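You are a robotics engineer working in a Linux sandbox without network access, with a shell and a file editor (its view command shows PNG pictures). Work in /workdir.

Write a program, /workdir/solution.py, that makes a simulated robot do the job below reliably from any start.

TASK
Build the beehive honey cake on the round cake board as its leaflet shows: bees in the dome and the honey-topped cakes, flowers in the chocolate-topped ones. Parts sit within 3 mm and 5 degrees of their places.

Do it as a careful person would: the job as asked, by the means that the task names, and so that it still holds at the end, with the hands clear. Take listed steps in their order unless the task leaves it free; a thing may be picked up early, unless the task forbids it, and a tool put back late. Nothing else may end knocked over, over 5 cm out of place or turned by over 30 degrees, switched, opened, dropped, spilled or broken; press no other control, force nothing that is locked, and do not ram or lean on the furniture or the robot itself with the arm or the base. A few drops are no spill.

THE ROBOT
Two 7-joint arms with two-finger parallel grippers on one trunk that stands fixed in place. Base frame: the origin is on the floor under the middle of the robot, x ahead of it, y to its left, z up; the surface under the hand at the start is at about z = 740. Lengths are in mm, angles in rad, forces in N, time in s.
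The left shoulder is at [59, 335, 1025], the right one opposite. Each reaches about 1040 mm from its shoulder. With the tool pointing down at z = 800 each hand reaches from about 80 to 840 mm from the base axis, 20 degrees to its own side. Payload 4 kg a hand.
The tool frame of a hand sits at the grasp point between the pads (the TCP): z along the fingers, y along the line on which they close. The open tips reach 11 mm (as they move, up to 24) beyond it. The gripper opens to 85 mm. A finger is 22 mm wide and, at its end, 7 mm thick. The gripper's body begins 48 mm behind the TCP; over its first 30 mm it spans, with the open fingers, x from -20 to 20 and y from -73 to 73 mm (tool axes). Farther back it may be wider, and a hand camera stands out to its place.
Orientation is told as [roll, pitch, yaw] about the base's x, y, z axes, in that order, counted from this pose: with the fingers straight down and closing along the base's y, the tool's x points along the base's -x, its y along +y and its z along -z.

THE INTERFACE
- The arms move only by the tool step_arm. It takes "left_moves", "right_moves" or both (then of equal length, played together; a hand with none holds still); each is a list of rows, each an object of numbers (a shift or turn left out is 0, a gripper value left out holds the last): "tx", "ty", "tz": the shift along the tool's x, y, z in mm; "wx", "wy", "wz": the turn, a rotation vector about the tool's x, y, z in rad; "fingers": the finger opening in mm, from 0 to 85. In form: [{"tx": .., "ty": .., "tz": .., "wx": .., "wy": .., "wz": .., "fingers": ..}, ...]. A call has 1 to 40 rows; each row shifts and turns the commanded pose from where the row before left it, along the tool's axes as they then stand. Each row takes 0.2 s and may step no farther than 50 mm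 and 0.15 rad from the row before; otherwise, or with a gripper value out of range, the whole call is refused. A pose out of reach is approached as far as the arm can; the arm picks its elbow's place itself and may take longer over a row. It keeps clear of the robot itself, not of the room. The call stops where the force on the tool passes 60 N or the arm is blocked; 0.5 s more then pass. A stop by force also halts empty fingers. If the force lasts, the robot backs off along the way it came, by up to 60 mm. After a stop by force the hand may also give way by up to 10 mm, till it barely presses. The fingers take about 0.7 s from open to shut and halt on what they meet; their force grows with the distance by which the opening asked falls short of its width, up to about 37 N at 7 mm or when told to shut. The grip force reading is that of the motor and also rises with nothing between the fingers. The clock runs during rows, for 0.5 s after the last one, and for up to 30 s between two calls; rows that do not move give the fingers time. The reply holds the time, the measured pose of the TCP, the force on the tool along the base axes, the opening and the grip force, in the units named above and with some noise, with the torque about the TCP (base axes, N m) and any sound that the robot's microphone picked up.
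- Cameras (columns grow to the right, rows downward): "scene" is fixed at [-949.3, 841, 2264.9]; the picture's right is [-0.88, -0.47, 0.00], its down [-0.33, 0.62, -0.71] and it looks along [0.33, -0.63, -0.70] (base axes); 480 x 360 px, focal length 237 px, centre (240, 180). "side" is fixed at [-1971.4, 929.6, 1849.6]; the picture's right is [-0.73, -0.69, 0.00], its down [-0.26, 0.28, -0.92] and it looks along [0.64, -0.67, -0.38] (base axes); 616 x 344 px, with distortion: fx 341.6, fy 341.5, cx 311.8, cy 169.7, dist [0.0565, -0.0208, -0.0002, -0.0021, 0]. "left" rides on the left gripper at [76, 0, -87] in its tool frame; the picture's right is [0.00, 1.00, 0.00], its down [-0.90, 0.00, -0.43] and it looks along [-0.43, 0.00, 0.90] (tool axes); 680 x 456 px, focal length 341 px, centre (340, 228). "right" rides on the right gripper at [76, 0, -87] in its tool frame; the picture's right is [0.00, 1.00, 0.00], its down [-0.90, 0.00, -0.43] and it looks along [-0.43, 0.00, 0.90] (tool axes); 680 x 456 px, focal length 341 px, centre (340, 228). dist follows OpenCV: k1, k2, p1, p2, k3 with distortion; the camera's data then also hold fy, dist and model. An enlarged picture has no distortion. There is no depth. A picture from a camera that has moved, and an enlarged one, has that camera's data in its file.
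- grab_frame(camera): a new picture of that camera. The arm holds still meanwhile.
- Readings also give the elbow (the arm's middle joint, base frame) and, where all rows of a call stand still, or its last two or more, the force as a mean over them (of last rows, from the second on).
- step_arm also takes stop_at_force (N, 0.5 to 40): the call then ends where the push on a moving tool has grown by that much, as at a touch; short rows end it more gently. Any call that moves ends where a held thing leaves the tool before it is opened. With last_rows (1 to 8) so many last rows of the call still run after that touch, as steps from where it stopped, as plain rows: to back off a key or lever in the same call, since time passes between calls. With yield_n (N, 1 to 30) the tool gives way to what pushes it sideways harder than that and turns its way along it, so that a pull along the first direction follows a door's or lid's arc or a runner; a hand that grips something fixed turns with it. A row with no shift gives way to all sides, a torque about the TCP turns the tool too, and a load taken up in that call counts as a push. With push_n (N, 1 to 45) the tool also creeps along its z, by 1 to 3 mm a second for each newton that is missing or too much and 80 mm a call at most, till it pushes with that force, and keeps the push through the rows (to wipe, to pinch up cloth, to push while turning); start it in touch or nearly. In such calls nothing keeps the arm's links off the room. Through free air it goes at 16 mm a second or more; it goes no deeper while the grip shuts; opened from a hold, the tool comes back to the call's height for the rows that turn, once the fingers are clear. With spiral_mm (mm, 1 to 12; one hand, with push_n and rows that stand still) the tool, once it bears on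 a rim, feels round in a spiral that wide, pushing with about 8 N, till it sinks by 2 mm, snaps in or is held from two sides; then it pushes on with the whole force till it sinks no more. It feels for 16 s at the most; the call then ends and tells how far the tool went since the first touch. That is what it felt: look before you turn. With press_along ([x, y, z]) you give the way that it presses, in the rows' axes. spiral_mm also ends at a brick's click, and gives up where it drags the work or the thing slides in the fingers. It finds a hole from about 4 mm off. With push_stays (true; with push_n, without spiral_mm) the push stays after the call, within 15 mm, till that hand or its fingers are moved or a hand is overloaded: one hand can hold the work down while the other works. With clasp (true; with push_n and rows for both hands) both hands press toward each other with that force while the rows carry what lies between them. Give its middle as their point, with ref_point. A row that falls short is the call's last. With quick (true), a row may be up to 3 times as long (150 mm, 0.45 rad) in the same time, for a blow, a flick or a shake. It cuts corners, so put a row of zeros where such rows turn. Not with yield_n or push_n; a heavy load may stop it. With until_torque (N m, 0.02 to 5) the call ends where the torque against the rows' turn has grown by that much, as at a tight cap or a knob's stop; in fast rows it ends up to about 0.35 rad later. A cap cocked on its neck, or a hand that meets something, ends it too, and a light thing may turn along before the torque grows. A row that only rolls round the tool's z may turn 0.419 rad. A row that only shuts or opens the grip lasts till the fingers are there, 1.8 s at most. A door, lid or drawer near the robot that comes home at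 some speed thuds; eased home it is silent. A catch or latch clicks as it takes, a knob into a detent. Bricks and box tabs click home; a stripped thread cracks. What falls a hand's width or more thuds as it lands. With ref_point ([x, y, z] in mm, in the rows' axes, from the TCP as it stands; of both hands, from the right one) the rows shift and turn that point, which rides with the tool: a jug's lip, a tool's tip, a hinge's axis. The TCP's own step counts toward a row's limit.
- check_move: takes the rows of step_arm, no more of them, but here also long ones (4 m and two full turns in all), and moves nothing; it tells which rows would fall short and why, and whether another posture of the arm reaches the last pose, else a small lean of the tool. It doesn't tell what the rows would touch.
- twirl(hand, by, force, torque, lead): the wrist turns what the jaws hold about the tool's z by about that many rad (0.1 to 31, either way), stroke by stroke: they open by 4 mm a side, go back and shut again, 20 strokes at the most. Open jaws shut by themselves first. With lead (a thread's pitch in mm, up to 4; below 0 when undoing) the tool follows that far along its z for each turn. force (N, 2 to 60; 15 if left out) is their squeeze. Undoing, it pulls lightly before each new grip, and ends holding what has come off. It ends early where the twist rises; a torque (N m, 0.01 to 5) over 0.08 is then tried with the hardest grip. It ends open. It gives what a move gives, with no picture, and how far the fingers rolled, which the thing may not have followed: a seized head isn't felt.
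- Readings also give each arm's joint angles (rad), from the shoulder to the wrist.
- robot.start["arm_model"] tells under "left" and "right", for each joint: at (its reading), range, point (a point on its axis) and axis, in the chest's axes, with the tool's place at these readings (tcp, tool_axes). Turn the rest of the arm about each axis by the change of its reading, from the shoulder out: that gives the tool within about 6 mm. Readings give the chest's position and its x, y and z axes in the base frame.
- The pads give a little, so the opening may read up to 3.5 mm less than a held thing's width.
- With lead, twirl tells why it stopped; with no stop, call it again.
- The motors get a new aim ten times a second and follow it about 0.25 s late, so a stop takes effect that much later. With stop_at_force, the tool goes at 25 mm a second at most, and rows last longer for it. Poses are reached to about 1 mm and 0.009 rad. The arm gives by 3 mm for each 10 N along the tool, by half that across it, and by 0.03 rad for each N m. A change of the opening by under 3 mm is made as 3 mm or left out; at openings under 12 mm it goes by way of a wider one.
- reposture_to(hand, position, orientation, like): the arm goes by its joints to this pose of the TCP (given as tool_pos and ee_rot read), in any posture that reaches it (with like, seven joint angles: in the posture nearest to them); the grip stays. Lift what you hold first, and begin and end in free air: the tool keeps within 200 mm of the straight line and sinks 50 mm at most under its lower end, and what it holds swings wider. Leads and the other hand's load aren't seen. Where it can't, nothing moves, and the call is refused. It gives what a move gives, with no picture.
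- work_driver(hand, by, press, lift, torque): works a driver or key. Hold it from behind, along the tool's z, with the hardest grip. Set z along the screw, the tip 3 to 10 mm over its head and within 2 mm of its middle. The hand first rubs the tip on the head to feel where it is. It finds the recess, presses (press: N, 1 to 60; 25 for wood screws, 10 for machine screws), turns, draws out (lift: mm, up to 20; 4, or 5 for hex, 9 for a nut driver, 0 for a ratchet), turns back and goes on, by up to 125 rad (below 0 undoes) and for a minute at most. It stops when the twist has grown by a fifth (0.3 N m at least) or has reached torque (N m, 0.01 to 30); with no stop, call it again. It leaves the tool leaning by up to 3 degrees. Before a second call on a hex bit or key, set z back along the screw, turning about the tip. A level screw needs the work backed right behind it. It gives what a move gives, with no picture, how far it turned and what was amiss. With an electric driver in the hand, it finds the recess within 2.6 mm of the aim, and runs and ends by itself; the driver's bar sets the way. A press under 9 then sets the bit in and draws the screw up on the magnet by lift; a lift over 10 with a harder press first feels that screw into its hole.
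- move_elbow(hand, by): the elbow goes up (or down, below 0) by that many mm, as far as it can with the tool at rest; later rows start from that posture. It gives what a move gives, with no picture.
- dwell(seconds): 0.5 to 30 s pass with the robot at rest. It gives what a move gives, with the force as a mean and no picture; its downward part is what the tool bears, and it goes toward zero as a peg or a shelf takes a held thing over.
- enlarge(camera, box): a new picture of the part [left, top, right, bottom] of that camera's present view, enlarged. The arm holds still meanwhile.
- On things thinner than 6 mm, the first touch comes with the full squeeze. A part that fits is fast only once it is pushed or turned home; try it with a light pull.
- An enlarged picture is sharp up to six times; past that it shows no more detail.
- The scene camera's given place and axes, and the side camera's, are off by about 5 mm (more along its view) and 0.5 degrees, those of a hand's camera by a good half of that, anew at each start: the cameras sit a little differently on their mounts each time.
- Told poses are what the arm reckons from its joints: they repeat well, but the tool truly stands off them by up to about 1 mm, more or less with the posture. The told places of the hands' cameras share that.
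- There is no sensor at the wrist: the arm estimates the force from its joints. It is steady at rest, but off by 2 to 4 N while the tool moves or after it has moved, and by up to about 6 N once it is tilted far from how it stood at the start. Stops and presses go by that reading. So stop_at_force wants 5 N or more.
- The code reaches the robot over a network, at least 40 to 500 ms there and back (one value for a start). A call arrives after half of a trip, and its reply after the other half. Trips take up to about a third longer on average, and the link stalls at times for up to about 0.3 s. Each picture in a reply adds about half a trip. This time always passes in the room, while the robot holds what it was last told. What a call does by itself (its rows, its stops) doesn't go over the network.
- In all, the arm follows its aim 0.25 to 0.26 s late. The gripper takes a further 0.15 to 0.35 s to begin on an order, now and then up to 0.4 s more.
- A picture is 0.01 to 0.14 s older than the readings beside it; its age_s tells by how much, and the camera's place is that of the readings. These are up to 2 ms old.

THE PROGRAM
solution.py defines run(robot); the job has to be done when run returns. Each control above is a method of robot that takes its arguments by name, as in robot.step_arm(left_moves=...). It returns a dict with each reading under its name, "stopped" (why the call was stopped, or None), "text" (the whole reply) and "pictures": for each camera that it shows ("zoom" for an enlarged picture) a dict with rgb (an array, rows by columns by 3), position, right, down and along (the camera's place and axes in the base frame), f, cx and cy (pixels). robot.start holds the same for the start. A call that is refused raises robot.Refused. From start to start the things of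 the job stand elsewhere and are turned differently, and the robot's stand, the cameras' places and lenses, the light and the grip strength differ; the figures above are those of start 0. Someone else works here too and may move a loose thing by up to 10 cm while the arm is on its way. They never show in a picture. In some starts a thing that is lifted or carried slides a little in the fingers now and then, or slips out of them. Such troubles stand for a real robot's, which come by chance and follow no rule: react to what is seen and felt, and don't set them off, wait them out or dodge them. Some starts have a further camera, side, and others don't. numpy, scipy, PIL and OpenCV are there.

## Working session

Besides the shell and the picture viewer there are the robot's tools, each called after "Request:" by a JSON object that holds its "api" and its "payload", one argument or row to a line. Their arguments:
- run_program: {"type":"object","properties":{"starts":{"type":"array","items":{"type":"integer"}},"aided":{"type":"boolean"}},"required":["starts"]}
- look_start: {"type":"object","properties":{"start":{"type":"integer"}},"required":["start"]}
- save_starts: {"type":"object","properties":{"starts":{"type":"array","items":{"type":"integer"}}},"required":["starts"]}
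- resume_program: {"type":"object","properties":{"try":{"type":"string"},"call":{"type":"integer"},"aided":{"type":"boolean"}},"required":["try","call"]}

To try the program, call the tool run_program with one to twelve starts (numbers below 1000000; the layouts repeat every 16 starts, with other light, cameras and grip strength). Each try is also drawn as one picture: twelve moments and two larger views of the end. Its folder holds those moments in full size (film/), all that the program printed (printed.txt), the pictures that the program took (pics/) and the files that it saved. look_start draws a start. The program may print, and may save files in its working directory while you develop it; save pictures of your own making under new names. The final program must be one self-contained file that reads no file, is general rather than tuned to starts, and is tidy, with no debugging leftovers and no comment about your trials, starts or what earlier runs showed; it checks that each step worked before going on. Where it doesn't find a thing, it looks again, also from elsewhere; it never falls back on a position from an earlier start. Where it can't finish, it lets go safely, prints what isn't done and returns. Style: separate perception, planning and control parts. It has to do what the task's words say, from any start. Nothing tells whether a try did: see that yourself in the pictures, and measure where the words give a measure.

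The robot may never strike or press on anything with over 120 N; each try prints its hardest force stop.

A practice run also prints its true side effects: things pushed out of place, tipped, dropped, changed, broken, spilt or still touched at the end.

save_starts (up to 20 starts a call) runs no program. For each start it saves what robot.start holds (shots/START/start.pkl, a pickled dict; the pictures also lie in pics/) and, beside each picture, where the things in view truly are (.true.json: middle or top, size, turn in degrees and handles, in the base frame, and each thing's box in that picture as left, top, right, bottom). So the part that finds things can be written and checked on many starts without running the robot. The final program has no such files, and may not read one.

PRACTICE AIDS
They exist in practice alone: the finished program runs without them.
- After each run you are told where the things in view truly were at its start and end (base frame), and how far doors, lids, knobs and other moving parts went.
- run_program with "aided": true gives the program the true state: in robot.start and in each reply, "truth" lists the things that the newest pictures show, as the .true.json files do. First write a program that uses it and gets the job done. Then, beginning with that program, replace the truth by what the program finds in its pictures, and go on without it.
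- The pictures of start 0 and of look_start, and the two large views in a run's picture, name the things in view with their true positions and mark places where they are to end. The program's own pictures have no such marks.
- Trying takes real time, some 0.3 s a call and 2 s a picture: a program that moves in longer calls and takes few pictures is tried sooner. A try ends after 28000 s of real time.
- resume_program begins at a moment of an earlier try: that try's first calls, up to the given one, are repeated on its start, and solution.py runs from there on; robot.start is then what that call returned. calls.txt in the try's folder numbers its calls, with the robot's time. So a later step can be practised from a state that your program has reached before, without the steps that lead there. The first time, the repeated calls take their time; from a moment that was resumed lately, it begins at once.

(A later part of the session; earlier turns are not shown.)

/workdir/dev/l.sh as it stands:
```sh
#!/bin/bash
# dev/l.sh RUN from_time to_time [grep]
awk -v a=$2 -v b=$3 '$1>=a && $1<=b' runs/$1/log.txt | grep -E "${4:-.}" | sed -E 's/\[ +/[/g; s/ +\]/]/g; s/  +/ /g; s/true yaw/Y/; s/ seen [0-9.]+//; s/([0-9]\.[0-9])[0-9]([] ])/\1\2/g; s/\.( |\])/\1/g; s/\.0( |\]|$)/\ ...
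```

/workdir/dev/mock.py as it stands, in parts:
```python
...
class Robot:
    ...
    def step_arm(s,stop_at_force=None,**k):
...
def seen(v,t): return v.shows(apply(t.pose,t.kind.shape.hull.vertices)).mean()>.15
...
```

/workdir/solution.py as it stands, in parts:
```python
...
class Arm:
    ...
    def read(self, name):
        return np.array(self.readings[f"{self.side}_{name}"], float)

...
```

```bash
cd /workdir; dev/l.sh 022_start62 0 900 'PLAN|gap|MISHAP|lowered' | sed -n 20,90p
```

```text
 218 c153 gap asked 8 is 9.7 force 0
 220 c155 PLAN narrow layer [753 -52 740] 0s left cost 0.8 w74 lean 26 az -30 cam^ > goal lean 26 az 30 cam^
 226 c160 lowered off [0.7 0.4 0] F [1 2.2 -0.1] gap 82.1 grip 0
 228 c161 gap asked 69.6 is 69.3 force 1.6
 238 c168 lowered off [0 -0.4 0.3] F [-2.6 0.8 1] gap 68.9 grip 1.4
 239 c169 gap asked 82 is 82.1 force 0.1
 241 c171 PLAN solid layer [911 -197 740] 0s right cost 1.3 w58 lean 35 az 30 cam^ > goal lean 35 az 75 cam^
 255 c177 lowered off [0.2 0.7 0] F [1.1 1 1.1] gap 66 grip 0.1
 257 c178 MISHAP stopped in row 3 (right hand): the held thing left the tool
 258 c179 gap asked 52.4 is 53.2 force 1.3
 269 c186 lowered off [0.4 -0.1 -0.1] F [-0.1 2.1 0.4] gap 53.2 grip 1
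 270 c187 gap asked 66 is 66 force 0.1
 272 c189 PLAN dome [425 -258 740] 0s left cost 0.3 w40 lean 15 az -60 cam^ > goal lean 15 az -15 cam^
 292 c198 lowered off [-0.1 0.1 0.1] F [2.1 -0.4 0.2] gap 48 grip 0
 293 c199 gap asked 36 is 35.6 force 2.8
 306 c208 lowered off [-0.3 0 -0.3] F [-1.1 1 -0.3] gap 35.6 grip 2.7
 308 c209 gap asked 48 is 48.4 force 0.1
 310 c211 PLAN honey-topped cake [874 -104 740] 0s right cost 5.8 w44 lean 26 az 25 cam^ > table lean 26 az 120 cam^
 324 c217 lowered off [0 0.2 0.4] F [0.3 1.4 1.3] gap 51.9 grip 0
 325 c218 gap asked 39.6 is 34.8 force 17
 326 c219 MISHAP stopped in row 2 (right hand): the held thing left the tool
 328 c221 PLAN honey-topped cake [874 -103 787] 0s right cost 4.8 w44 HELD > table lean 26 az 121 cam^
 340 c229 lowered off [0.3 -0 0.4] F [0.7 1.8 0.1] gap 40 grip 1.7
 341 c230 gap asked 52 is 51.9 force 0.1
 343 c232 PLAN honey-topped cake [380 19 740] 0s left cost 0.9 w44 lean 0 az -61 cam- > goal lean 0 az -0 cam-
 362 c242 lowered off [0.1 0.4 0.4] F [-0.1 -0.2 0.8] gap 52.4 grip 0
 364 c243 gap asked 39.6 is 39.6 force 2.5
 380 c253 lowered off [-0.3 0.1 -0.3] F [-1.1 -0.4 0.9] gap 39.2 grip 1.6
 381 c254 gap asked 52 is 52.4 force 0.1
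 383 c256 PLAN honey-topped cake [378 -144 740] 0s left cost 0.4 w44 lean 0 az -64 cam- > goal lean 0 az -60 cam-
 396 c263 lowered off [0.6 -0.7 0.3] F [-1 -0.9 0.5] gap 52.4 grip 0
 398 c264 gap asked 39.6 is 36.3 force 21
 398 c265 MISHAP stopped in row 2 (left hand): the held thing left the tool
 400 c267 PLAN honey-topped cake [378 -143 785] 0s left cost 0.3 w44 HELD > goal lean 1 az -60 cam-
 411 c275 lowered off [0.2 -0.3 -0.3] F [-0.1 -0.1 -0.7] gap 40.5 grip 1.2
 412 c276 gap asked 52 is 51.9 force 0
 414 c278 PLAN honey-topped cake [637 -136 740] 0s left cost 1.4 w44 lean 15 az -67 cam^ > goal lean 15 az -60 cam^
 421 c283 lowered off [0.2 0.7 -0.4] F [1.8 0.3 0.1] gap 51.9 grip 0.1
 423 c284 MISHAP stopped in row 3 (left hand): the held thing left the tool
 424 c285 gap asked 39.6 is 40.7 force 2.4
 434 c292 lowered off [-0.6 -0.1 0.3] F [1.4 1.6 -0.7] gap 40.5 grip 1
 436 c293 gap asked 52 is 51.9 force 0.1
 438 c295 PLAN chocolate-topped cake [785 -218 740] 0s right cost 6.2 w44 lean 15 az -7 cam^ > table lean 15 az -53 cam^
 452 c302 lowered off [-0.4 0.7 0.5] F [0.9 1.3 1.8] gap 51.9 grip 0
 453 c303 gap asked 39.6 is 39.6 force 4.1
 465 c311 lowered off [-0.5 -0.2 -0.4] F [-0.5 0.9 1.5] gap 39.6 grip 2.7
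 466 c312 gap asked 52 is 52.4 force 0.1
 468 c314 PLAN chocolate-topped cake [439 -140 740] 0s left cost 2.4 w44 lean 15 az 8 cam^ > goal lean 15 az 0 cam^
 483 c321 lowered off [0.9 -0.1 0.8] F [-3.3 -0.3 0.2] gap 51.9 grip 0.2
 486 c322 MISHAP stopped in row 3 (left hand): the held thing left the tool
 486 c323 gap asked 39.6 is 40.5 force 0.8
 497 c329 lowered off [0.6 0.2 -0.1] F [-1.7 -0.9 0.7] gap 40.5 grip 1
 498 c330 gap asked 52 is 52.4 force 0
 500 c332 PLAN chocolate-topped cake [683 -271 740] 0s left cost 1.9 w44 lean 35 az -48 cam^ > goal lean 35 az -60 cam^
 508 c337 lowered off [0 0.4 0] F [-0.2 1.2 -2.5] gap 52.4 grip 0.1
 510 c338 gap asked 39.6 is 38.7 force 3.9
 523 c345 lowered off [-0.1 0.2 0.4] F [0.7 2.6 0.1] gap 38.7 grip 3.2
 524 c346 gap asked 52 is 51.7 force 0
 526 c348 PLAN chocolate-topped cake [409 115 740] 0s left cost 0.9 w44 lean 0 az -31 cam- > goal lean 0 az -120 cam-
 534 c353 lowered off [-0.2 -0.3 -0.1] F [-1.5 -1.6 2.4] gap 51.7 grip 0
 536 c354 gap asked 39.6 is 40.5 force 1.6
 546 c361 lowered off [0.1 0.2 0] F [-1 -0.7 -0.9] gap 40.5 grip 1.9
 548 c362 gap asked 52 is 52.4 force 0.1
 549 c364 PLAN sugar bee [701 -359 747] 2s right cost 7.4 w22.7 lean 42 az 58 camv > hold lean 53 az 97 cam^
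 567 c371 lowered off [-0.1 1.3 -0] F [0.5 1.6 0.3] gap 30.4 grip 0.1
 568 c372 gap asked 21.2 is 22.9 force 3.8
 580 c378 lowered off [0.8 0.4 0.8] F [-0.2 2.2 -0.3] gap 22.9 grip 3.9
 582 c379 gap asked 30.7 is 30.4 force 0
 584 c381 PLAN sugar bee [656 60 798] 0s left cost 0.4 w22.9 lean 0 az -74 cam- > goal lean 1 az 0 cam-
 598 c387 lowered off [-0.1 -0.1 0.5] F [0.6 -0.3 0.8] gap 31.2 grip 0
 599 c388 gap asked 21.4 is 22.9 force 4.8
```

```bash
cd /workdir; cat > dev/t1.py <<'E'
import sys,pickle,glob,numpy as np
run,name=sys.argv[1:3];seen={}
for f in sorted(glob.glob(f'runs/{run}/p*.pkl')):
    d=pickle.load(open(f,'rb'));T=d['truth'];T=T['things'] if isinstance(T,dict) else T
    for u in T or []:
        if name in u['name']:
            k=str(u.get('size'))
            if k not in seen: seen[k]=1;print(f[-8:],{a:b for a,b in u.items() if a not in('box','handles')})
E
python3 -m dev.t1 022_start45 flower | cut -c1-250; python3 -m dev.t1 022_start62 honey | cut -c1-250; dev/l.sh 022_start45 880 1100 | cut -c1-150 | head -60
```

```text
p000.pkl {'name': 'sugar flower', 'centre': [614.0, -411.0, 756.0], 'size': [23.0, 22.0, 31.0], 'yaw': -47.0, 'tilt': 2, 'foot_top_z': [740.0, 771.0]}
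p000.pkl {'name': 'honey-topped comb cake', 'centre': [873.0, -104.0, 756.0], 'size': [44.0, 51.0, 32.0], 'yaw': 175.0, 'tilt': 0, 'foot_top_z': [740.0, 772.0]}
 885 c488 lowered off [0.4 -0.2 0.3] F [0.3 0.2 0] gap 22.1 grip 5.5
 886 c489 gap asked 30.2 is 30 force 0
 888 c491 p171 sugar flo [646.7 58.3 802] yaw 126 tilt 0.2 q 0.9 d [0.7 -0.5 0] ERR [-0.7 1 0.3] Y 54 tilt 0 foot 775
 888 c491 CHECK sugar flower 0.8/0.3 True
 888 c491 FILL 17 sugar flower True
 888 c491 PLAN sugar flower [360 -332 768] 0s left cost 1 w22.1 lean 15 az -75 cam^ > goal lean 19 az -88 cam^
 903 c495 p172 sugar flo [360 -332.4 767.7] yaw 48.4 tilt 1.9 q 0.9 d [-0.2 -0.7 0] 
 905 c497 p173 sugar flo [359.9 -332.4 767.7] yaw 48.6 tilt 0.1 q 0.9 d [-0.1 -0 0] 
 908 c498 lowered off [0.4 0.2 0] F [-0.5 1 -0.9] gap 31.1 grip 0
 910 c499 gap asked 20.6 is 22.1 force 6.1
 918 c502 p174 held q 0.8 d [-0.4 0.7 0.2] turn [-0 0.2 -0.2] 
 918 c502 p174 chocolate [567.9 194.8 760] yaw 89.8 tilt 0 q 0.8 d [-0.1 -0.5 0] ERR [-0 -0.1 0] Y -30 tilt 0 foot 760
 921 c504 p175 held q 0.8 d [-0.2 0.1 0.3] turn [0.3 -0.9 0.3] 
 921 c504 p175 chocolate [567.7 194.9 760] yaw 89.5 tilt 0 q 0.9 d [-0.2 0 0] ERR [-0.2 -0.1 0] Y -30 tilt 0 foot 760
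 928 c508 lowered off [-0.3 -0.3 -0.3] F [-0.6 0.2 0.3] gap 22.1 grip 5.9
 930 c509 gap asked 30.1 is 30 force 0.2
 932 c511 p176 sugar flo [567.4 194.6 802] yaw 53.7 tilt 0 q 0.9 d [-0.4 -0.3 0] 
 932 c511 CHECK sugar flower 0.5/0.1 True
 932 c511 FILL 18 sugar flower True
 932 c511 PLAN sugar flower [549 -120 768] 0s left cost 0.6 w22.2 lean 0 az -3 cam- > goal lean 1 az -108 cam-
 937 c513 p177 sugar flo [548.7 -120.1 767.7] yaw 14.4 tilt 1.6 q 0.9 d [-0.1 -0.1 0] ERR [0.7 -0.1 0] Y 87 tilt 1 foot 740
 940 c515 p178 sugar flo [548.5 -120.1 767.7] yaw 14.4 tilt 1.6 q 0.9 d [-0.2 0 0] ERR [0.6 -0.1 0] Y 87 tilt 1 foot 740
 945 c518 lowered off [-0.2 0 -0.1] F [-0.7 0.9 -0.2] gap 30 grip 0.2
 947 c519 gap asked 20.7 is 20.7 force 27.6
 948 c520 MISHAP stopped in row 2 (left hand): the held thing left the tool
 950 c522 p179 held None NONE ERR [-6.6 21.7 60.4] Y -84 tilt 73 foot 728
 952 c523 gap asked 30.2 is 30.5 force 0.1
 952 c523 MISHAP the sugar flower isn't where it was
 969 c531 p182 sugar flo NONE ERR [-92.7 -208.2 -41.7] Y 54 tilt 0 foot 775
 969 c531 p183 sugar flo NONE ERR [-92.7 -208.2 -41.7] Y 54 tilt 0 foot 775
 969 c531 STUDY p182 3s sugar flo [554 -150 760] [549 -150.4 747.5] yaw 6.2 tilt 76 q 0.7 ERR [-90.3 -199.9 -44.8] Y 54 tilt 0 foot 775
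 969 c531 PLAN sugar flower [549 -150 748] 1s left cost 4.6 w22.7 lean 15 az 51 camv > goal lean 61 az 63 cam^
 975 c533 p184 sugar flo NONE ERR [-90.3 -199.9 -44.8] Y 54 tilt 0 foot 775
 975 c533 MISHAP the sugar flower isn't where it was
 988 c537 p185 sugar flo [549.4 -150.5 747.5] yaw 4.4 tilt 74.2 q 0.8 d [0.4 -0.1 0] ERR [-89.9 -200 -45.2] Y 54 tilt 0 foot 775
 988 c537 p186 sugar flo [548.3 -150.4 747.5] yaw 7.7 tilt 76.2 q 0.6 d [-0.7 0 0] ERR [-90.9 -199.9 -44.7] Y 54 tilt 0 foot 775
 988 c537 STUDY p185 3s sugar flo [549 -150 748] [548.9 -150 747.2] yaw 29.6 tilt 78.1 q 0.7 ERR [-90.3 -199.4 -44.5] Y 54 tilt 0 foot 775
 988 c537 PLAN sugar flower [549 -150 747] 1s left cost 4.7 w22.3 lean 15 az 49 camv > goal lean 63 az 38 cam^
 994 c539 p187 sugar flo [549.1 -149.4 747.2] yaw 29.3 tilt 77.1 q 0.7 d [0.3 0.6 0] ERR [-90.2 -198.7 -44.7] Y 54 tilt 0 foot 775
 996 c541 p188 sugar flo [549.6 -148.8 747.2] yaw 29.4 tilt 75.1 q 0.7 d [0.4 0.6 0] ERR [-89.8 -198.2 -45.1] Y 54 tilt 0 foot 775
 999 c542 lowered off [-0.3 -0.5 0.2] F [-0.9 -2.5 0] gap 30.5 grip 0
1002 c543 gap asked 20.8 is 22.1 force 3.5
1009 c546 p189 held q 0.6 d [0.1 -0.1 0.2] turn [-1.6 3.3 3] ERR [-160 1.1 58.6] Y 54 tilt 0 foot 775
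1009 c546 p189 chocolate [489.2 58.8 760] yaw 29.8 tilt 0 q 0.8 d [0.3 0.2 0] ERR [0.2 -0.2 0] Y -150 tilt 0 foot 760
1012 c548 p190 held q 0.7 d [-3.3 -0.2 4.4] turn [0.4 -2.5 -3.8] ERR [-157.5 1.2 17.1] Y 54 tilt 0 foot 775
1012 c548 p190 chocolate [489.2 58.7 760] yaw 29.7 tilt 0 q 0.8 d [0 -0.1 0] ERR [0.2 -0.2 0] Y -150 tilt 0 foot 760
1017 c550 lowered off [0.2 -0.1 -0.5] F [1.9 -1.9 -2] gap 22.1 grip 3.6
1018 c551 gap asked 30.3 is 30.5 force 0.1
1020 c553 p191 sugar flo NONE ERR [-158.5 0.5 0.3] Y 54 tilt 0 foot 775
1020 c553 MISHAP the sugar flower isn't where it was
1029 c557 p192 sugar flo NONE ERR [-158.5 0.5 0.3] Y 54 tilt 0 foot 775
1029 c557 p193 sugar flo NONE ERR [-158.5 0.5 0.3] Y 54 tilt 0 foot 775
1029 c557 STUDY p192 3s sugar flo [489 59 802] [488.5 57.8 802.4] yaw -164.6 tilt 14.4 q 0.6 ERR [-160.5 -2.9 1.2] Y 54 tilt 0 foot 775
1029 c557 CHECK sugar flower 1.2/14.7 False
1029 c557 PLAN sugar flower [489 58 802] 0s left cost 1 w22.3 lean 0 az -112 cam- > goal lean 14 az 66 camv
1035 c559 p194 sugar flo [488.6 58.3 802.4] yaw -161.6 tilt 11.8 q 0.8 d [0.1 0.5 0] ERR [-160.8 -1.5 1.1] Y 54 tilt 0 foot 775
1037 c561 p195 sugar flo [488.7 58.5 802.4] yaw -161.5 tilt 10.9 q 0.8 d [0.1 0.2 0] ERR [-160.6 -1.2 1] Y 54 tilt 0 foot 775
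1040 c562 lowered off [0.2 -0 -0.5] F [0.5 0.3 -0.4] gap 30.5 grip 0
1042 c563 gap asked 20.8 is 20.7 force 28.3
1043 c564 MISHAP stopped in row 3 (left hand): the held thing left the tool
```

```bash
cd /workdir; cat > /tmp/exp.py <<'E'
import numpy as np
SIDE,W,SQ,N=%s
def run(robot):
    def gap(*g):
        r=robot.step_arm(**{SIDE+'_moves':[{'fingers':float(x)} for x in g]})
        return '%%+.1f/%%.0f%%s'%%(r[SIDE+'_finger_gap']-g[-1],r[SIDE+'_grip_force'],'!' if r['stopped'] else '')
    for s in SQ:
        out=[]
        for _ in range(N):
            out.append(gap(*(W-s+3.05*np.arange(2,-1,-1))));gap(W+8)
        print(s,*out)
E
python3 - <<'E'
open('/workdir/solution.py','w').write(open('/tmp/exp.py').read()%"'left',22.2,(0.3,0.6,0.9,1.2,1.5,1.8,2.2,2.6,3.0,1.2),5")
E
sed -n 515,522p runs/022_start45/calls.txt | cut -c1-200
```

```text
515 939.8 s enlarge
516 941.4 s step_arm
517 942.7 s step_arm
518 945.1 s step_arm
519 946.6 s step_arm
520 947.6 s step_arm
521 949.8 s step_arm
522 950.0 s enlarge
```

Request:
{"api": "resume_program", "payload": {
  "try": "022_start45",
  "call": 518,
  "aided": true
}}

```text
start 45: the program ran to its end; ended at 1091 s after 100 calls; force stops 0; side effects: none; picture: runs/023_start45/film.png
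truly, at the start (base frame, mm): round cake board middle [567.0, 104.0, 753.0], turned -90.0 degrees; doorway cake layer middle [453.0, 444.0, 748.0], turned -12.0 degrees; widest plain cake layer middle [698.0, 321.0, 748.0], turned -91.0 degrees; wide cake layer middle [667.0, 451.0, 748.0], turned -88.0 degrees; medium cake layer middle [473.0, 303.0, 748.0], turned -76.0 degrees; narrow cake layer middle [834.0, -192.0, 748.0], turned 82.0 degrees; solid cake layer middle [766.0, -359.0, 748.0], turned -153.0 degrees; glazed cake dome middle [692.0, -224.0, 751.0], turned 13.0 degrees; honey-topped comb cake middle [627.0, -82.0, 756.0], turned 11.0 degrees; chocolate-topped comb cake middle [718.0, -96.0, 756.0], turned -178.0 degrees; honey-topped comb cake middle [617.0, -250.0, 756.0], turned -42.0 degrees; chocolate-topped comb cake middle [885.0, -371.0, 756.0], turned -111.0 degrees; honey-topped comb cake middle [396.0, -31.0, 756.0], turned -99.0 degrees; chocolate-topped comb cake middle [857.0, -279.0, 756.0], turned 90.0 degrees; sugar bee middle [422.0, -299.0, 747.0], turned 84.0 degrees; sugar flower middle [614.0, -411.0, 756.0], turned -47.0 degrees
truly, at the end (base frame, mm): round cake board middle [567.0, 104.0, 753.0], turned -90.0 degrees; doorway cake layer middle [568.0, 104.0, 768.0], turned -90.0 degrees; widest plain cake layer middle [567.0, 104.0, 784.0], turned -121.0 degrees; wide cake layer middle [568.0, 105.0, 800.0], turned -133.0 degrees; medium cake layer middle [567.0, 105.0, 816.0], turned -107.0 degrees; narrow cake layer middle [567.0, 104.0, 832.0], turned 111.0 degrees; solid cake layer middle [568.0, 104.0, 848.0], turned -107.0 degrees; glazed cake dome middle [568.0, 104.0, 867.0], turned 0.0 degrees; honey-topped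 comb cake middle [489.0, 149.0, 776.0], turned 30.0 degrees; chocolate-topped comb cake middle [489.0, 59.0, 776.0], turned -150.0 degrees; honey-topped comb cake middle [567.0, 14.0, 776.0], turned -90.0 degrees; chocolate-topped comb cake middle [567.0, 195.0, 776.0], turned -30.0 degrees; honey-topped comb cake middle [646.0, 150.0, 776.0], turned -30.0 degrees; chocolate-topped comb cake middle [646.0, 59.0, 776.0], turned -150.0 degrees; sugar bee middle [489.0, 149.0, 791.0], turned -88.0 degrees; sugar flower middle [550.0, -129.0, 746.0], turned 101.0 degrees
0.3 +0.5/2 +0.2/0 +0.2/0 +0.2/0 -0.3/0
0.6 -0.3/0 +0.0/0 +0.0/0 +0.0/0 +0.0/0
0.9 +0.3/0 +0.0/0 +0.0/0 +0.0/0 +0.0/0
1.2 +0.3/0 +0.3/0 +0.3/0 +0.3/0 -0.3/0
1.5 +0.0/0 +0.0/0 +0.0/0 +0.0/0 +0.6/0
1.8 -0.5/0 -0.5/0 -0.5/0 -0.5/0 -0.5/0
2.2 -0.1/0 -0.1/0 -0.1/0 -0.1/0 -0.1/0
2.6 +0.0/0 +0.0/0 +0.0/0 -0.3/0 -0.3/0
3.0 +0.4/0 +0.4/0 +0.4/0 +0.4/0 +0.1/0
1.2 -0.3/0 -0.3/0 -0.3/0 -0.3/0 +0.6/0
```

```bash
cd /workdir; sed -i 's/^    for s in SQ:/    gap(W+8)\n    for s in SQ:/' /tmp/exp.py; python3 - <<'E'
open('/workdir/solution.py','w').write(open('/tmp/exp.py').read()%"'left',22.2,(0.3,0.6,0.9,1.2,1.5,1.8,2.2,2.6,3.0,1.2,.6),5")
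E
```

```text
(no output)
```

Request:
{"api": "resume_program", "payload": {
  "try": "022_start45",
  "call": 508
}}

```text
start 45: the program ran to its end; ended at 1095 s after 111 calls; force stops 0; side effects: hc pick6 broken; picture: runs/024_start45/film.png
truly, at the start (base frame, mm): round cake board middle [567.0, 104.0, 753.0], turned -90.0 degrees; doorway cake layer middle [453.0, 444.0, 748.0], turned -12.0 degrees; widest plain cake layer middle [698.0, 321.0, 748.0], turned -91.0 degrees; wide cake layer middle [667.0, 451.0, 748.0], turned -88.0 degrees; medium cake layer middle [473.0, 303.0, 748.0], turned -76.0 degrees; narrow cake layer middle [834.0, -192.0, 748.0], turned 82.0 degrees; solid cake layer middle [766.0, -359.0, 748.0], turned -153.0 degrees; glazed cake dome middle [692.0, -224.0, 751.0], turned 13.0 degrees; honey-topped comb cake middle [627.0, -82.0, 756.0], turned 11.0 degrees; chocolate-topped comb cake middle [718.0, -96.0, 756.0], turned -178.0 degrees; honey-topped comb cake middle [617.0, -250.0, 756.0], turned -42.0 degrees; chocolate-topped comb cake middle [885.0, -371.0, 756.0], turned -111.0 degrees; honey-topped comb cake middle [396.0, -31.0, 756.0], turned -99.0 degrees; chocolate-topped comb cake middle [857.0, -279.0, 756.0], turned 90.0 degrees; sugar bee middle [422.0, -299.0, 747.0], turned 84.0 degrees; sugar flower middle [614.0, -411.0, 756.0], turned -47.0 degrees
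truly, at the end (base frame, mm): round cake board middle [567.0, 104.0, 753.0], turned -90.0 degrees; doorway cake layer middle [568.0, 104.0, 768.0], turned -90.0 degrees; widest plain cake layer middle [567.0, 104.0, 784.0], turned -121.0 degrees; wide cake layer middle [568.0, 105.0, 800.0], turned -133.0 degrees; medium cake layer middle [567.0, 105.0, 816.0], turned -107.0 degrees; narrow cake layer middle [567.0, 104.0, 832.0], turned 111.0 degrees; solid cake layer middle [568.0, 104.0, 848.0], turned -107.0 degrees; glazed cake dome middle [568.0, 104.0, 867.0], turned 0.0 degrees; honey-topped comb cake middle [489.0, 149.0, 776.0], turned 30.0 degrees; chocolate-topped comb cake middle [489.0, 59.0, 776.0], turned -150.0 degrees; honey-topped comb cake middle [567.0, 14.0, 776.0], turned -90.0 degrees; chocolate-topped comb cake middle [567.0, 195.0, 776.0], turned -30.0 degrees; honey-topped comb cake middle [646.0, 150.0, 776.0], turned -30.0 degrees; chocolate-topped comb cake middle [646.0, 59.0, 776.0], turned -150.0 degrees; sugar bee middle [489.0, 149.0, 791.0], turned -88.0 degrees; sugar flower middle [549.0, -120.0, 756.0], turned 87.0 degrees
0.3 +0.8/2 +0.8/1 +0.5/2 +0.8/2 +0.8/1
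0.6 +0.8/2 +0.5/5 +0.5/5 +0.5/6 +0.5/5
0.9 +1.1/3 +0.0/0! +0.0/0 +0.3/0 +0.3/0
1.2 -0.3/0 -0.3/0 -0.3/0 -0.3/0 -0.3/0
1.5 +0.0/0 +0.0/0 +0.0/0 +0.0/0 +0.0/1
1.8 +0.3/0 +0.3/0 +0.3/0 +0.3/0 +0.3/1
2.2 +0.7/0 +0.7/1 +0.4/2 +0.7/1 +0.7/1
2.6 +0.8/2 +1.1/1 +0.8/2 +0.8/2 +0.8/2
3.0 -0.4/34 +0.1/0 +0.1/0 +0.1/0 +0.1/0
1.2 +0.3/0 -0.3/0 -0.3/0 -0.3/0 -0.3/0
0.6 +0.0/0 +0.0/0 +0.0/0 -0.3/0 -0.3/0
```

```bash
cd /workdir; python3 - <<'E'
open('/workdir/solution.py','w').write(open('/tmp/exp.py').read()%"'right',44,(0.5,1,1.5,2,2.5,3,3.5,4,4.4,2,1),6")
E
```

```text
(no output)
```

Request:
{"api": "resume_program", "payload": {
  "try": "022_start62",
  "call": 217
}}

```text
start 62: the program ran to its end; ended at 496 s after 133 calls; force stops 0; side effects: none; picture: runs/025_start62/film.png
truly, at the start (base frame, mm): round cake board middle [655.0, 150.0, 753.0], turned -90.0 degrees; doorway cake layer middle [561.0, 496.0, 748.0], turned 81.0 degrees; widest plain cake layer middle [722.0, 362.0, 748.0], turned 114.0 degrees; wide cake layer middle [735.0, 500.0, 748.0], turned -90.0 degrees; medium cake layer middle [409.0, 310.0, 748.0], turned -100.0 degrees; narrow cake layer middle [753.0, -52.0, 748.0], turned -103.0 degrees; solid cake layer middle [911.0, -197.0, 748.0], turned -149.0 degrees; glazed cake dome middle [425.0, -258.0, 751.0], turned -63.0 degrees; honey-topped comb cake middle [873.0, -104.0, 756.0], turned 175.0 degrees; chocolate-topped comb cake middle [409.0, 115.0, 756.0], turned -121.0 degrees; honey-topped comb cake middle [637.0, -136.0, 756.0], turned 83.0 degrees; chocolate-topped comb cake middle [785.0, -217.0, 756.0], turned -36.0 degrees; honey-topped comb cake middle [378.0, -143.0, 756.0], turned -35.0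 degrees; chocolate-topped comb cake middle [683.0, -271.0, 756.0], turned 102.0 degrees; sugar bee middle [616.0, -279.0, 747.0], turned 112.0 degrees; sugar flower middle [373.0, -68.0, 755.0], turned 88.0 degrees
truly, at the end (base frame, mm): round cake board middle [655.0, 150.0, 753.0], turned -90.0 degrees; doorway cake layer middle [654.0, 150.0, 768.0], turned -91.0 degrees; widest plain cake layer middle [654.0, 150.0, 784.0], turned 99.0 degrees; wide cake layer middle [655.0, 150.0, 800.0], turned -120.0 degrees; medium cake layer middle [654.0, 150.0, 816.0], turned -115.0 degrees; narrow cake layer middle [655.0, 150.0, 832.0], turned -43.0 degrees; solid cake layer middle [654.0, 150.0, 848.0], turned -104.0 degrees; glazed cake dome middle [655.0, 150.0, 867.0], turned -18.0 degrees; honey-topped comb cake middle [883.0, -98.0, 756.0], turned 175.0 degrees; chocolate-topped comb cake middle [409.0, 115.0, 756.0], turned -121.0 degrees; honey-topped comb cake middle [637.0, -136.0, 756.0], turned 83.0 degrees; chocolate-topped comb cake middle [785.0, -217.0, 756.0], turned -36.0 degrees; honey-topped comb cake middle [378.0, -143.0, 756.0], turned -35.0 degrees; chocolate-topped comb cake middle [683.0, -271.0, 756.0], turned 102.0 degrees; sugar bee middle [479.0, 220.0, 747.0], turned -58.0 degrees; sugar bee middle [479.0, -8.0, 747.0], turned -167.0 degrees
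0.5 +0.5/0 +0.5/0 +0.5/1 +0.5/0 +0.5/0 +0.5/0
1 +0.6/1 +1.0/1 +0.6/1 +0.6/1 +1.0/0 +0.6/2
1.5 +0.4/1 -6.2/13 +0.4/0! +0.6/0! -3.3/22 +0.4/1
2 +0.5/1 -2.0/5 +0.5/1 -0.4/9 +0.5/1 -0.9/4
2.5 -0.4/3 +0.1/1 +0.5/1 +0.1/2 +0.1/2 +0.5/1
3 +0.1/3 +0.1/2 -0.3/2 +0.1/3 +0.1/2 -0.3/2
3.5 -0.5/3 -5.3/15 +0.6/2 +0.0/2 -0.5/2 -0.5/2
4 +0.0/2 +0.0/2 -0.4/3 +0.0/3 +0.0/3 +0.5/2
4.4 +0.4/2 +0.0/2 +0.0/2 +0.0/3 +0.0/2 +0.0/3
2 +0.9/2 +0.5/1 +0.9/2 +0.9/1 +0.5/1 +0.9/2
1 -0.1/0 -0.1/0 -0.1/0 -0.1/0 -0.1/0 -0.1/0
```

```bash
cd /workdir; python3 - <<'E'
open('/workdir/solution.py','w').write(open('/tmp/exp.py').read()%"'left',22.2,(-1,-.6,-.3,0,0,0.15,0.3,0.3,0.3,0.45,0.45,0.6,.6,0),10")
E
```

```text
(no output)
```

Request:
{"api": "resume_program", "payload": {
  "try": "022_start45",
  "call": 508
}}

```text
start 45: the program ran to its end; ended at 1332 s after 281 calls; force stops 0; side effects: none; picture: runs/026_start45/film.png
truly, at the start (base frame, mm): round cake board middle [567.0, 104.0, 753.0], turned -90.0 degrees; doorway cake layer middle [453.0, 444.0, 748.0], turned -12.0 degrees; widest plain cake layer middle [698.0, 321.0, 748.0], turned -91.0 degrees; wide cake layer middle [667.0, 451.0, 748.0], turned -88.0 degrees; medium cake layer middle [473.0, 303.0, 748.0], turned -76.0 degrees; narrow cake layer middle [834.0, -192.0, 748.0], turned 82.0 degrees; solid cake layer middle [766.0, -359.0, 748.0], turned -153.0 degrees; glazed cake dome middle [692.0, -224.0, 751.0], turned 13.0 degrees; honey-topped comb cake middle [627.0, -82.0, 756.0], turned 11.0 degrees; chocolate-topped comb cake middle [718.0, -96.0, 756.0], turned -178.0 degrees; honey-topped comb cake middle [617.0, -250.0, 756.0], turned -42.0 degrees; chocolate-topped comb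 cake middle [885.0, -371.0, 756.0], turned -111.0 degrees; honey-topped comb cake middle [396.0, -31.0, 756.0], turned -99.0 degrees; chocolate-topped comb cake middle [857.0, -279.0, 756.0], turned 90.0 degrees; sugar bee middle [422.0, -299.0, 747.0], turned 84.0 degrees; sugar flower middle [614.0, -411.0, 756.0], turned -47.0 degrees
truly, at the end (base frame, mm): round cake board middle [567.0, 104.0, 753.0], turned -90.0 degrees; doorway cake layer middle [568.0, 104.0, 768.0], turned -90.0 degrees; widest plain cake layer middle [567.0, 104.0, 784.0], turned -121.0 degrees; wide cake layer middle [568.0, 105.0, 800.0], turned -133.0 degrees; medium cake layer middle [567.0, 105.0, 816.0], turned -107.0 degrees; narrow cake layer middle [567.0, 104.0, 832.0], turned 111.0 degrees; solid cake layer middle [568.0, 104.0, 848.0], turned -107.0 degrees; glazed cake dome middle [568.0, 104.0, 867.0], turned 0.0 degrees; honey-topped comb cake middle [489.0, 149.0, 776.0], turned 30.0 degrees; chocolate-topped comb cake middle [489.0, 59.0, 776.0], turned -150.0 degrees; honey-topped comb cake middle [567.0, 14.0, 776.0], turned -90.0 degrees; chocolate-topped comb cake middle [567.0, 194.0, 776.0], turned -30.0 degrees; honey-topped comb cake middle [646.0, 150.0, 776.0], turned -30.0 degrees; chocolate-topped comb cake middle [646.0, 59.0, 776.0], turned -150.0 degrees; sugar bee middle [489.0, 149.0, 791.0], turned -88.0 degrees; sugar bee middle [646.0, 150.0, 791.0], turned -89.0 degrees
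-1 +0.0/1 +0.0/0 +0.0/0 +0.0/0 +0.0/0 +0.0/0 +0.0/0 +0.0/0 +0.0/0 +0.0/0
-0.6 -0.1/0 +0.4/0 +0.4/0 +0.4/0 +0.4/0 -0.1/0 +0.4/0 +0.4/0 -0.1/0 +0.4/1
-0.3 +0.2/0 +0.7/0 +0.7/0 +0.7/0 +0.7/0 +0.7/0 +0.7/0 +0.2/1 +0.2/1 +0.2/0
0 +0.5/0 +0.5/2 +0.5/0 +0.5/0 +0.5/1 +0.5/0 +0.5/2 +0.5/1 +0.5/2 +0.5/1
0 +0.5/1 +0.5/0 +0.5/2 +0.5/1 +0.5/0 +0.5/1 +0.5/2 +0.5/1 +0.5/1 +0.5/2
0.15 +0.6/1 +0.6/1 +0.3/2 +0.6/2 +0.6/1 +0.6/1 +0.6/1 +0.6/0 +0.3/2 +0.6/1
0.3 +0.8/0 +0.5/2 +0.8/1 +0.5/2 +0.8/2 +0.8/0 +0.5/2 +0.8/1 +0.8/1 +0.5/2
0.3 +0.8/2 +0.8/0 +0.5/2 +0.8/1 +0.8/1 +0.8/1 +0.5/2 +0.8/1 +0.8/1 +0.5/2
0.3 +0.8/1 +0.8/0 +0.5/2 +0.8/1 +0.8/1 +0.5/2 +0.8/1 +0.8/1 +0.5/2 +0.8/2
0.45 +0.6/2 +0.9/1 +0.6/2 +0.9/1 +0.6/2 +0.9/2 +0.9/1 +0.6/2 +0.9/2 +0.4/5
0.45 +0.4/6 +0.9/1 +0.6/2 +0.6/2 +0.9/2 +0.6/2 +0.9/1 +0.9/0 +0.6/2 +0.4/5
0.6 +0.5/5 +0.5/5 +0.5/5 +0.5/5 +0.5/5 +0.5/5 +1.1/2 +0.8/2 +0.5/6 +0.8/2
0.6 +0.5/6 +0.5/5 +0.5/5 +0.5/6 +0.5/5 +0.5/5 +1.1/1 +0.8/2 +0.5/6 +0.5/6
0 +0.5/2 +0.5/2 +0.5/1 +0.5/0 +0.5/2 +0.5/1 +0.5/0 +0.5/1 +0.5/2 +0.5/1
```

```bash
cd /workdir; for r in 22 28 62; do grep INSPECT runs/022_start$r/log.txt; done; n=$(grep -n 'FILL 19' runs/022_start62/log.txt | head -1 | cut -d: -f1); t=$(sed -n ${n}p runs/022_start62/log.txt | awk '{print $1}'); dev/l.sh 022_start62 $t 2000 | cut -c1-140
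```

```text
1165 c685 INSPECT 0.6/0.4 0.5/0.0 0.6/0.0 0.5/0.0 0.4/0.0 0.1/0.0 0.5/0.0 1.0/0.4 1.1/0.5 1.4/0.1 0.4/0.3 2.5/0.3 0.8/0.1 0.2/1.5 0.0/2.0 0.4/1.1 0.4/1.0 0.4/0.4 0.6/0.6 0.7/0.4
 977 c599 INSPECT 0.4/0.1 0.3/0.0 0.3/0.0 0.2/0.0 0.3/0.0 0.5/0.0 0.4/0.0 0.2/0.2 0.9/0.1 0.5/0.3 0.4/0.2 0.6/0.1 0.8/0.3 0.5/1.5 0.2/3.0 0.2/0.7 0.1/1.8 0.3/0.6 0.6/0.3 0.2/0.8
 954 c601 INSPECT 0.5/1.0 0.5/0.0 0.4/0.0 0.8/0.0 0.5/0.0 0.3/0.0 0.2/0.0 1.0/0.3 1.0/0.4 2.5/1.5 0.5/0.3 0.9/0.5 1.1/0.0 0.3/0.7 0.1/1.5 0.2/1.4 0.6/2.7 0.4/0.3 0.2/0.4 0.6/0.5
 928 c579 p189 sugar flo [577.2 104.8 802] yaw 54.3 tilt 0.1 q 1 d [0.3 -0.4 0] ERR [0.7 0.5 0.3] Y 126 tilt 0 foot 775
 928 c579 CHECK sugar flower 0.5/0.3 True
 928 c579 FILL 19 sugar flower True
 931 c581 p190 board [655.4 149.9 766] yaw -90 tilt 0 q 0.5 d [0.2 -0.1 0] ERR [0.4 -0.1 0] Y -90 tilt 0 foot 740
 931 c582 p191 doorway l [654.9 150 760] yaw -91 tilt 0 q 0.9 d [0.3 0.2 0] ERR [1 0 0] Y -91 tilt 0 foot 760
 931 c582 p191 widest pl [654.9 149.9 776] yaw -15 tilt 0 q 0.9 d [-0.3 -0 0] ERR [1 -0 0] Y 99 tilt 0 foot 776
 931 c582 p191 wide laye [655.1 149.6 792] yaw -30 tilt 0 q 1 d [0.1 -0.1 0] ERR [0.2 -0.4 0] Y -120 tilt 0 foot 792
 931 c582 p191 medium la [654.6 150.1 808] yaw -15 tilt 0 q 1 d [-0.2 -0.1 0] ERR [0.7 0.1 -0] Y -115 tilt 0 foot 808
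 931 c582 p191 narrow la [655.9 149.8 824] yaw 60 tilt 0 q 0.9 d [0.5 0.4 0] ERR [0.9 -0.1 0] Y -43 tilt 0 foot 824
 931 c582 p191 solid lay [655.2 149.6 840] yaw 45 tilt 0 q 0.6 d [0.5 -0.5 0] ERR [1.3 -0.3 -0] Y -104 tilt 0 foot 840
 931 c582 p191 dome [655.4 149.6 856] yaw 45 tilt 0 q 1 d [-0.5 0.7 0] ERR [0.4 -0.3 -0.1] Y -18 tilt 0 foot 856
 931 c583 p192 sugar bee [655.4 149.3 884] yaw -89.7 tilt 0.6 q 0.8 d [-0.4 -0.1 0] ERR [-76.5 -46.7 86.4] Y -89 tilt 1 foot 774
 933 c585 p193 board [655.1 149.6 766] yaw -90 tilt 0 q 0.7 d [-0.3 -0.2 0] ERR [0.1 -0.3 0] Y -90 tilt 0 foot 740
 933 c586 p194 honey-top [733 195.4 760] yaw 150.3 tilt 0 q 0.6 d [0.9 0.6 0] ERR [0 -0.5 0] Y -30 tilt 0 foot 760
 933 c586 p194 sugar bee [732.9 195.3 798] yaw -89.3 tilt 1.4 q 0.9 d [-0.5 -0.1 0] ERR [0.8 -0.6 0.4] Y -89 tilt 1 foot 774
 938 c588 p195 board [655.2 149.8 766] yaw -90 tilt 0 q 0.7 d [0.1 0.2 0] ERR [0.2 -0.2 0] Y -90 tilt 0 foot 740
 938 c589 p196 honey-top [656.1 59.2 760] yaw 30.4 tilt 0 q 0.6 d [0.3 -0.3 0] ERR [0.1 0.2 0] Y -30 tilt 0 foot 760
 938 c589 p196 sugar bee [655.9 59.1 798] yaw -89.9 tilt 1.4 q 0.9 d [-0.2 0.1 0] ERR [0.1 -0.9 0.4] Y -90 tilt 1 foot 774
 941 c591 p197 board [655.4 150.2 766] yaw -90.2 tilt 0 q 0.6 d [0.2 0.4 0] ERR [0.4 0.2 0] Y -90 tilt 0 foot 740
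 941 c592 p198 honey-top [576.4 194.7 757.8] yaw 91.3 tilt 0 q 0.7 d [-0.2 1.3 0] ERR [0.4 0.8 -2.2] Y 91 tilt 0 foot 760
 941 c592 p198 sugar bee [576.3 194.1 795.8] yaw -87.7 tilt 1.1 q 0.9 d [0.2 -0.5 0] ERR [-79.5 134.1 -1.8] Y -90 tilt 1 foot 774
 947 c594 p199 board [655.3 149.7 766] yaw -89.9 tilt 0 q 0.9 d [-0.1 -0.5 0] ERR [0.4 -0.3 0] Y -90 tilt 0 foot 740
 947 c595 p200 chocolate [733.7 104.3 760] yaw -30.2 tilt 0 q 0.6 d [-0.1 -0.6 0] ERR [0.7 -0.6 0] Y -90 tilt 0 foot 760
 947 c595 p200 sugar flo [733.4 104.5 802] yaw 54 tilt 0.3 q 0.9 d [-0 0.5 0] 
 951 c597 p201 board [655 149.5 766] yaw -90 tilt 0 q 0.9 d [-0.3 -0.1 0] ERR [0 -0.4 0] Y -90 tilt 0 foot 740
 951 c598 p202 chocolate [655.8 241 760] yaw 30.5 tilt 0 q 0.9 d [1 0.5 0] ERR [-0.2 0 0] Y 91 tilt 0 foot 760
 951 c598 p202 sugar flo [655.6 241.1 802] yaw -18.3 tilt 0.2 q 0.9 d [-1.1 0.1 0] ERR [0.4 -0.1 0.3] Y -162 tilt 0 foot 775
 954 c600 p203 board [654.7 149.8 766] yaw -89.8 tilt 0 q 0.8 d [-0.3 0.3 0] ERR [-0.3 -0.1 0] Y -90 tilt 0 foot 740
 954 c601 p204 chocolate [576.6 105 760] yaw -89.8 tilt 0 q 0.9 d [0.2 0.1 0] ERR [-0.3 0.1 0] Y 150 tilt 0 foot 760
 954 c601 p204 sugar flo [577 104.6 802] yaw 54.4 tilt 0.4 q 0.9 d [0.1 -0.1 0] ERR [0.6 0.3 0.3] Y 126 tilt 0 foot 775
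 954 c601 INSPECT 0.5/1 0.5/0 0.4/0 0.8/0 0.5/0 0.3/0 0.2/0 1.0/0.3 1.0/0.4 2.5/1.5 0.5/0.3 0.9/0.5 1.1/0 0.3/0.7 0.1/1.5 0.2/1.4 0.6/2.7 0.
 960 c602 END cpu 61
```

```bash
cd /workdir; for r in 22 28 45 62; do dev/l.sh 022_start$r 0 3000 'PLAN sugar|gap asked|lowered' | awk '/PLAN sugar/{k=$5; w=""; for(i=1;i<=NF;i++) if($i ~ /^w[0-9]/) w=$i; n=0} k!="" && /gap asked/{n++; if(n==1) printf "%s %s %s/%s", k,w,$7,$9} k!="" && /lowered/ && n==1 {printf ">%s/%s; ", $(NF-2),$NF}'; echo; done
```

```text
bee w22.8 22.9/13.7>22.9/4.4; bee w22.7 22.9/9.4>22.9/7.1; bee w22.9 22.9/10.1>22.9/4.2; bee w22.7 23.1/8.7>23.1/9.5; bee w22.9 22.9/4.3>22.9/4.6; bee w20.1 18.7/1.6>18.7/1.2; bee w22.7 22.9/8.6>22.9/7.4; bee w13.7 14/9.1>14/8.9; bee w22.8 22.9/4.6>22.9/4.4; bee w13.6 14/9.7>14/7.3; flower w22.2 22.1/3.5>22.1/3.6; flower w22.2 22.1/3.3>22.1/3.7; flower w22.2 22.1/3.5>22.1/3.9; bee w22.9 22.9/14.1>22.9/3.8; bee w22 22.4/5.6>22.4/5.8; bee w22.9 22.9/12.3>22.9/4.9; bee w22.7 22.9/4.4>22.9/5; bee w13.6 14/8.8>14/10.1; 
bee w22.8 22.8/2.2>22.8/2.5; bee w22.9 22.8/8.1>22.8/2.2; bee w22.7 22.8/2.4>22.8/2.4; bee w22.9 22.8/1.9>22.8/1.5; bee w22.6 22.8/3.7>22.8/3.9; bee w22.7 22.8/2.5>22.8/2.6; bee w13.6 14/3.8>14/3.5; bee w22.8 22.8/2.1>22.8/2.4; bee w22.4 23.2/2.9>22.8/1.2; bee w22.9 22.8/1.9>22.8/1.6; flower w22.2 22.4/2.7>22.4/2.4; flower w22.2 22.4/2.4>22.4/2.6; flower w22.1 22.4/1.9>22.4/2.2; 
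bee w22.7 22.7/6.1>22.7/5.8; bee w22.9 22.7/2.4>22.7/6.4; bee w22.8 22.7/4.9>22.7/4.9; bee w22.9 22.7/3.8>22.7/4; bee w22.7 22.7/4.6>22.7/4.7; bee w13.6 14/18.4>14/4.9; bee w22.9 22.7/3.3>22.7/4; bee w22.7 22.7/5.6>22.7/5.7; bee w22.9 22.7/4.3>22.7/3.7; flower w22.2 22.1/5.7>22.1/5.5; flower w22.1 22.1/6.1>22.1/5.9; flower w22.2 20.7/27.6flower w22.3 22.1/3.5>22.1/3.6; flower w22.3 20.7/28.3
bee w22.7 22.9/3.8>22.9/3.9; bee w22.9 22.9/4.8>22.9/4.8; bee w22.8 22.9/3.5>22.9/3.7; bee w22.7 22.9/13.2>22.9/4.4; bee w22.9 22.9/3.7>22.9/3.6; bee w22.7 22.9/13.6>22.9/4.4; bee w13.6 14.1/15.2>14.1/7.3; bee w22.9 22.9/4.2>22.9/4.1; bee w13.6 14.1/4.3>14.1/5; flower w22.2 22.4/3.7>22.4/3.8; flower w22.2 22.4/3.2>22.4/3.9; flower w22.2 22.4/3.8>22.4/3.4; 
```

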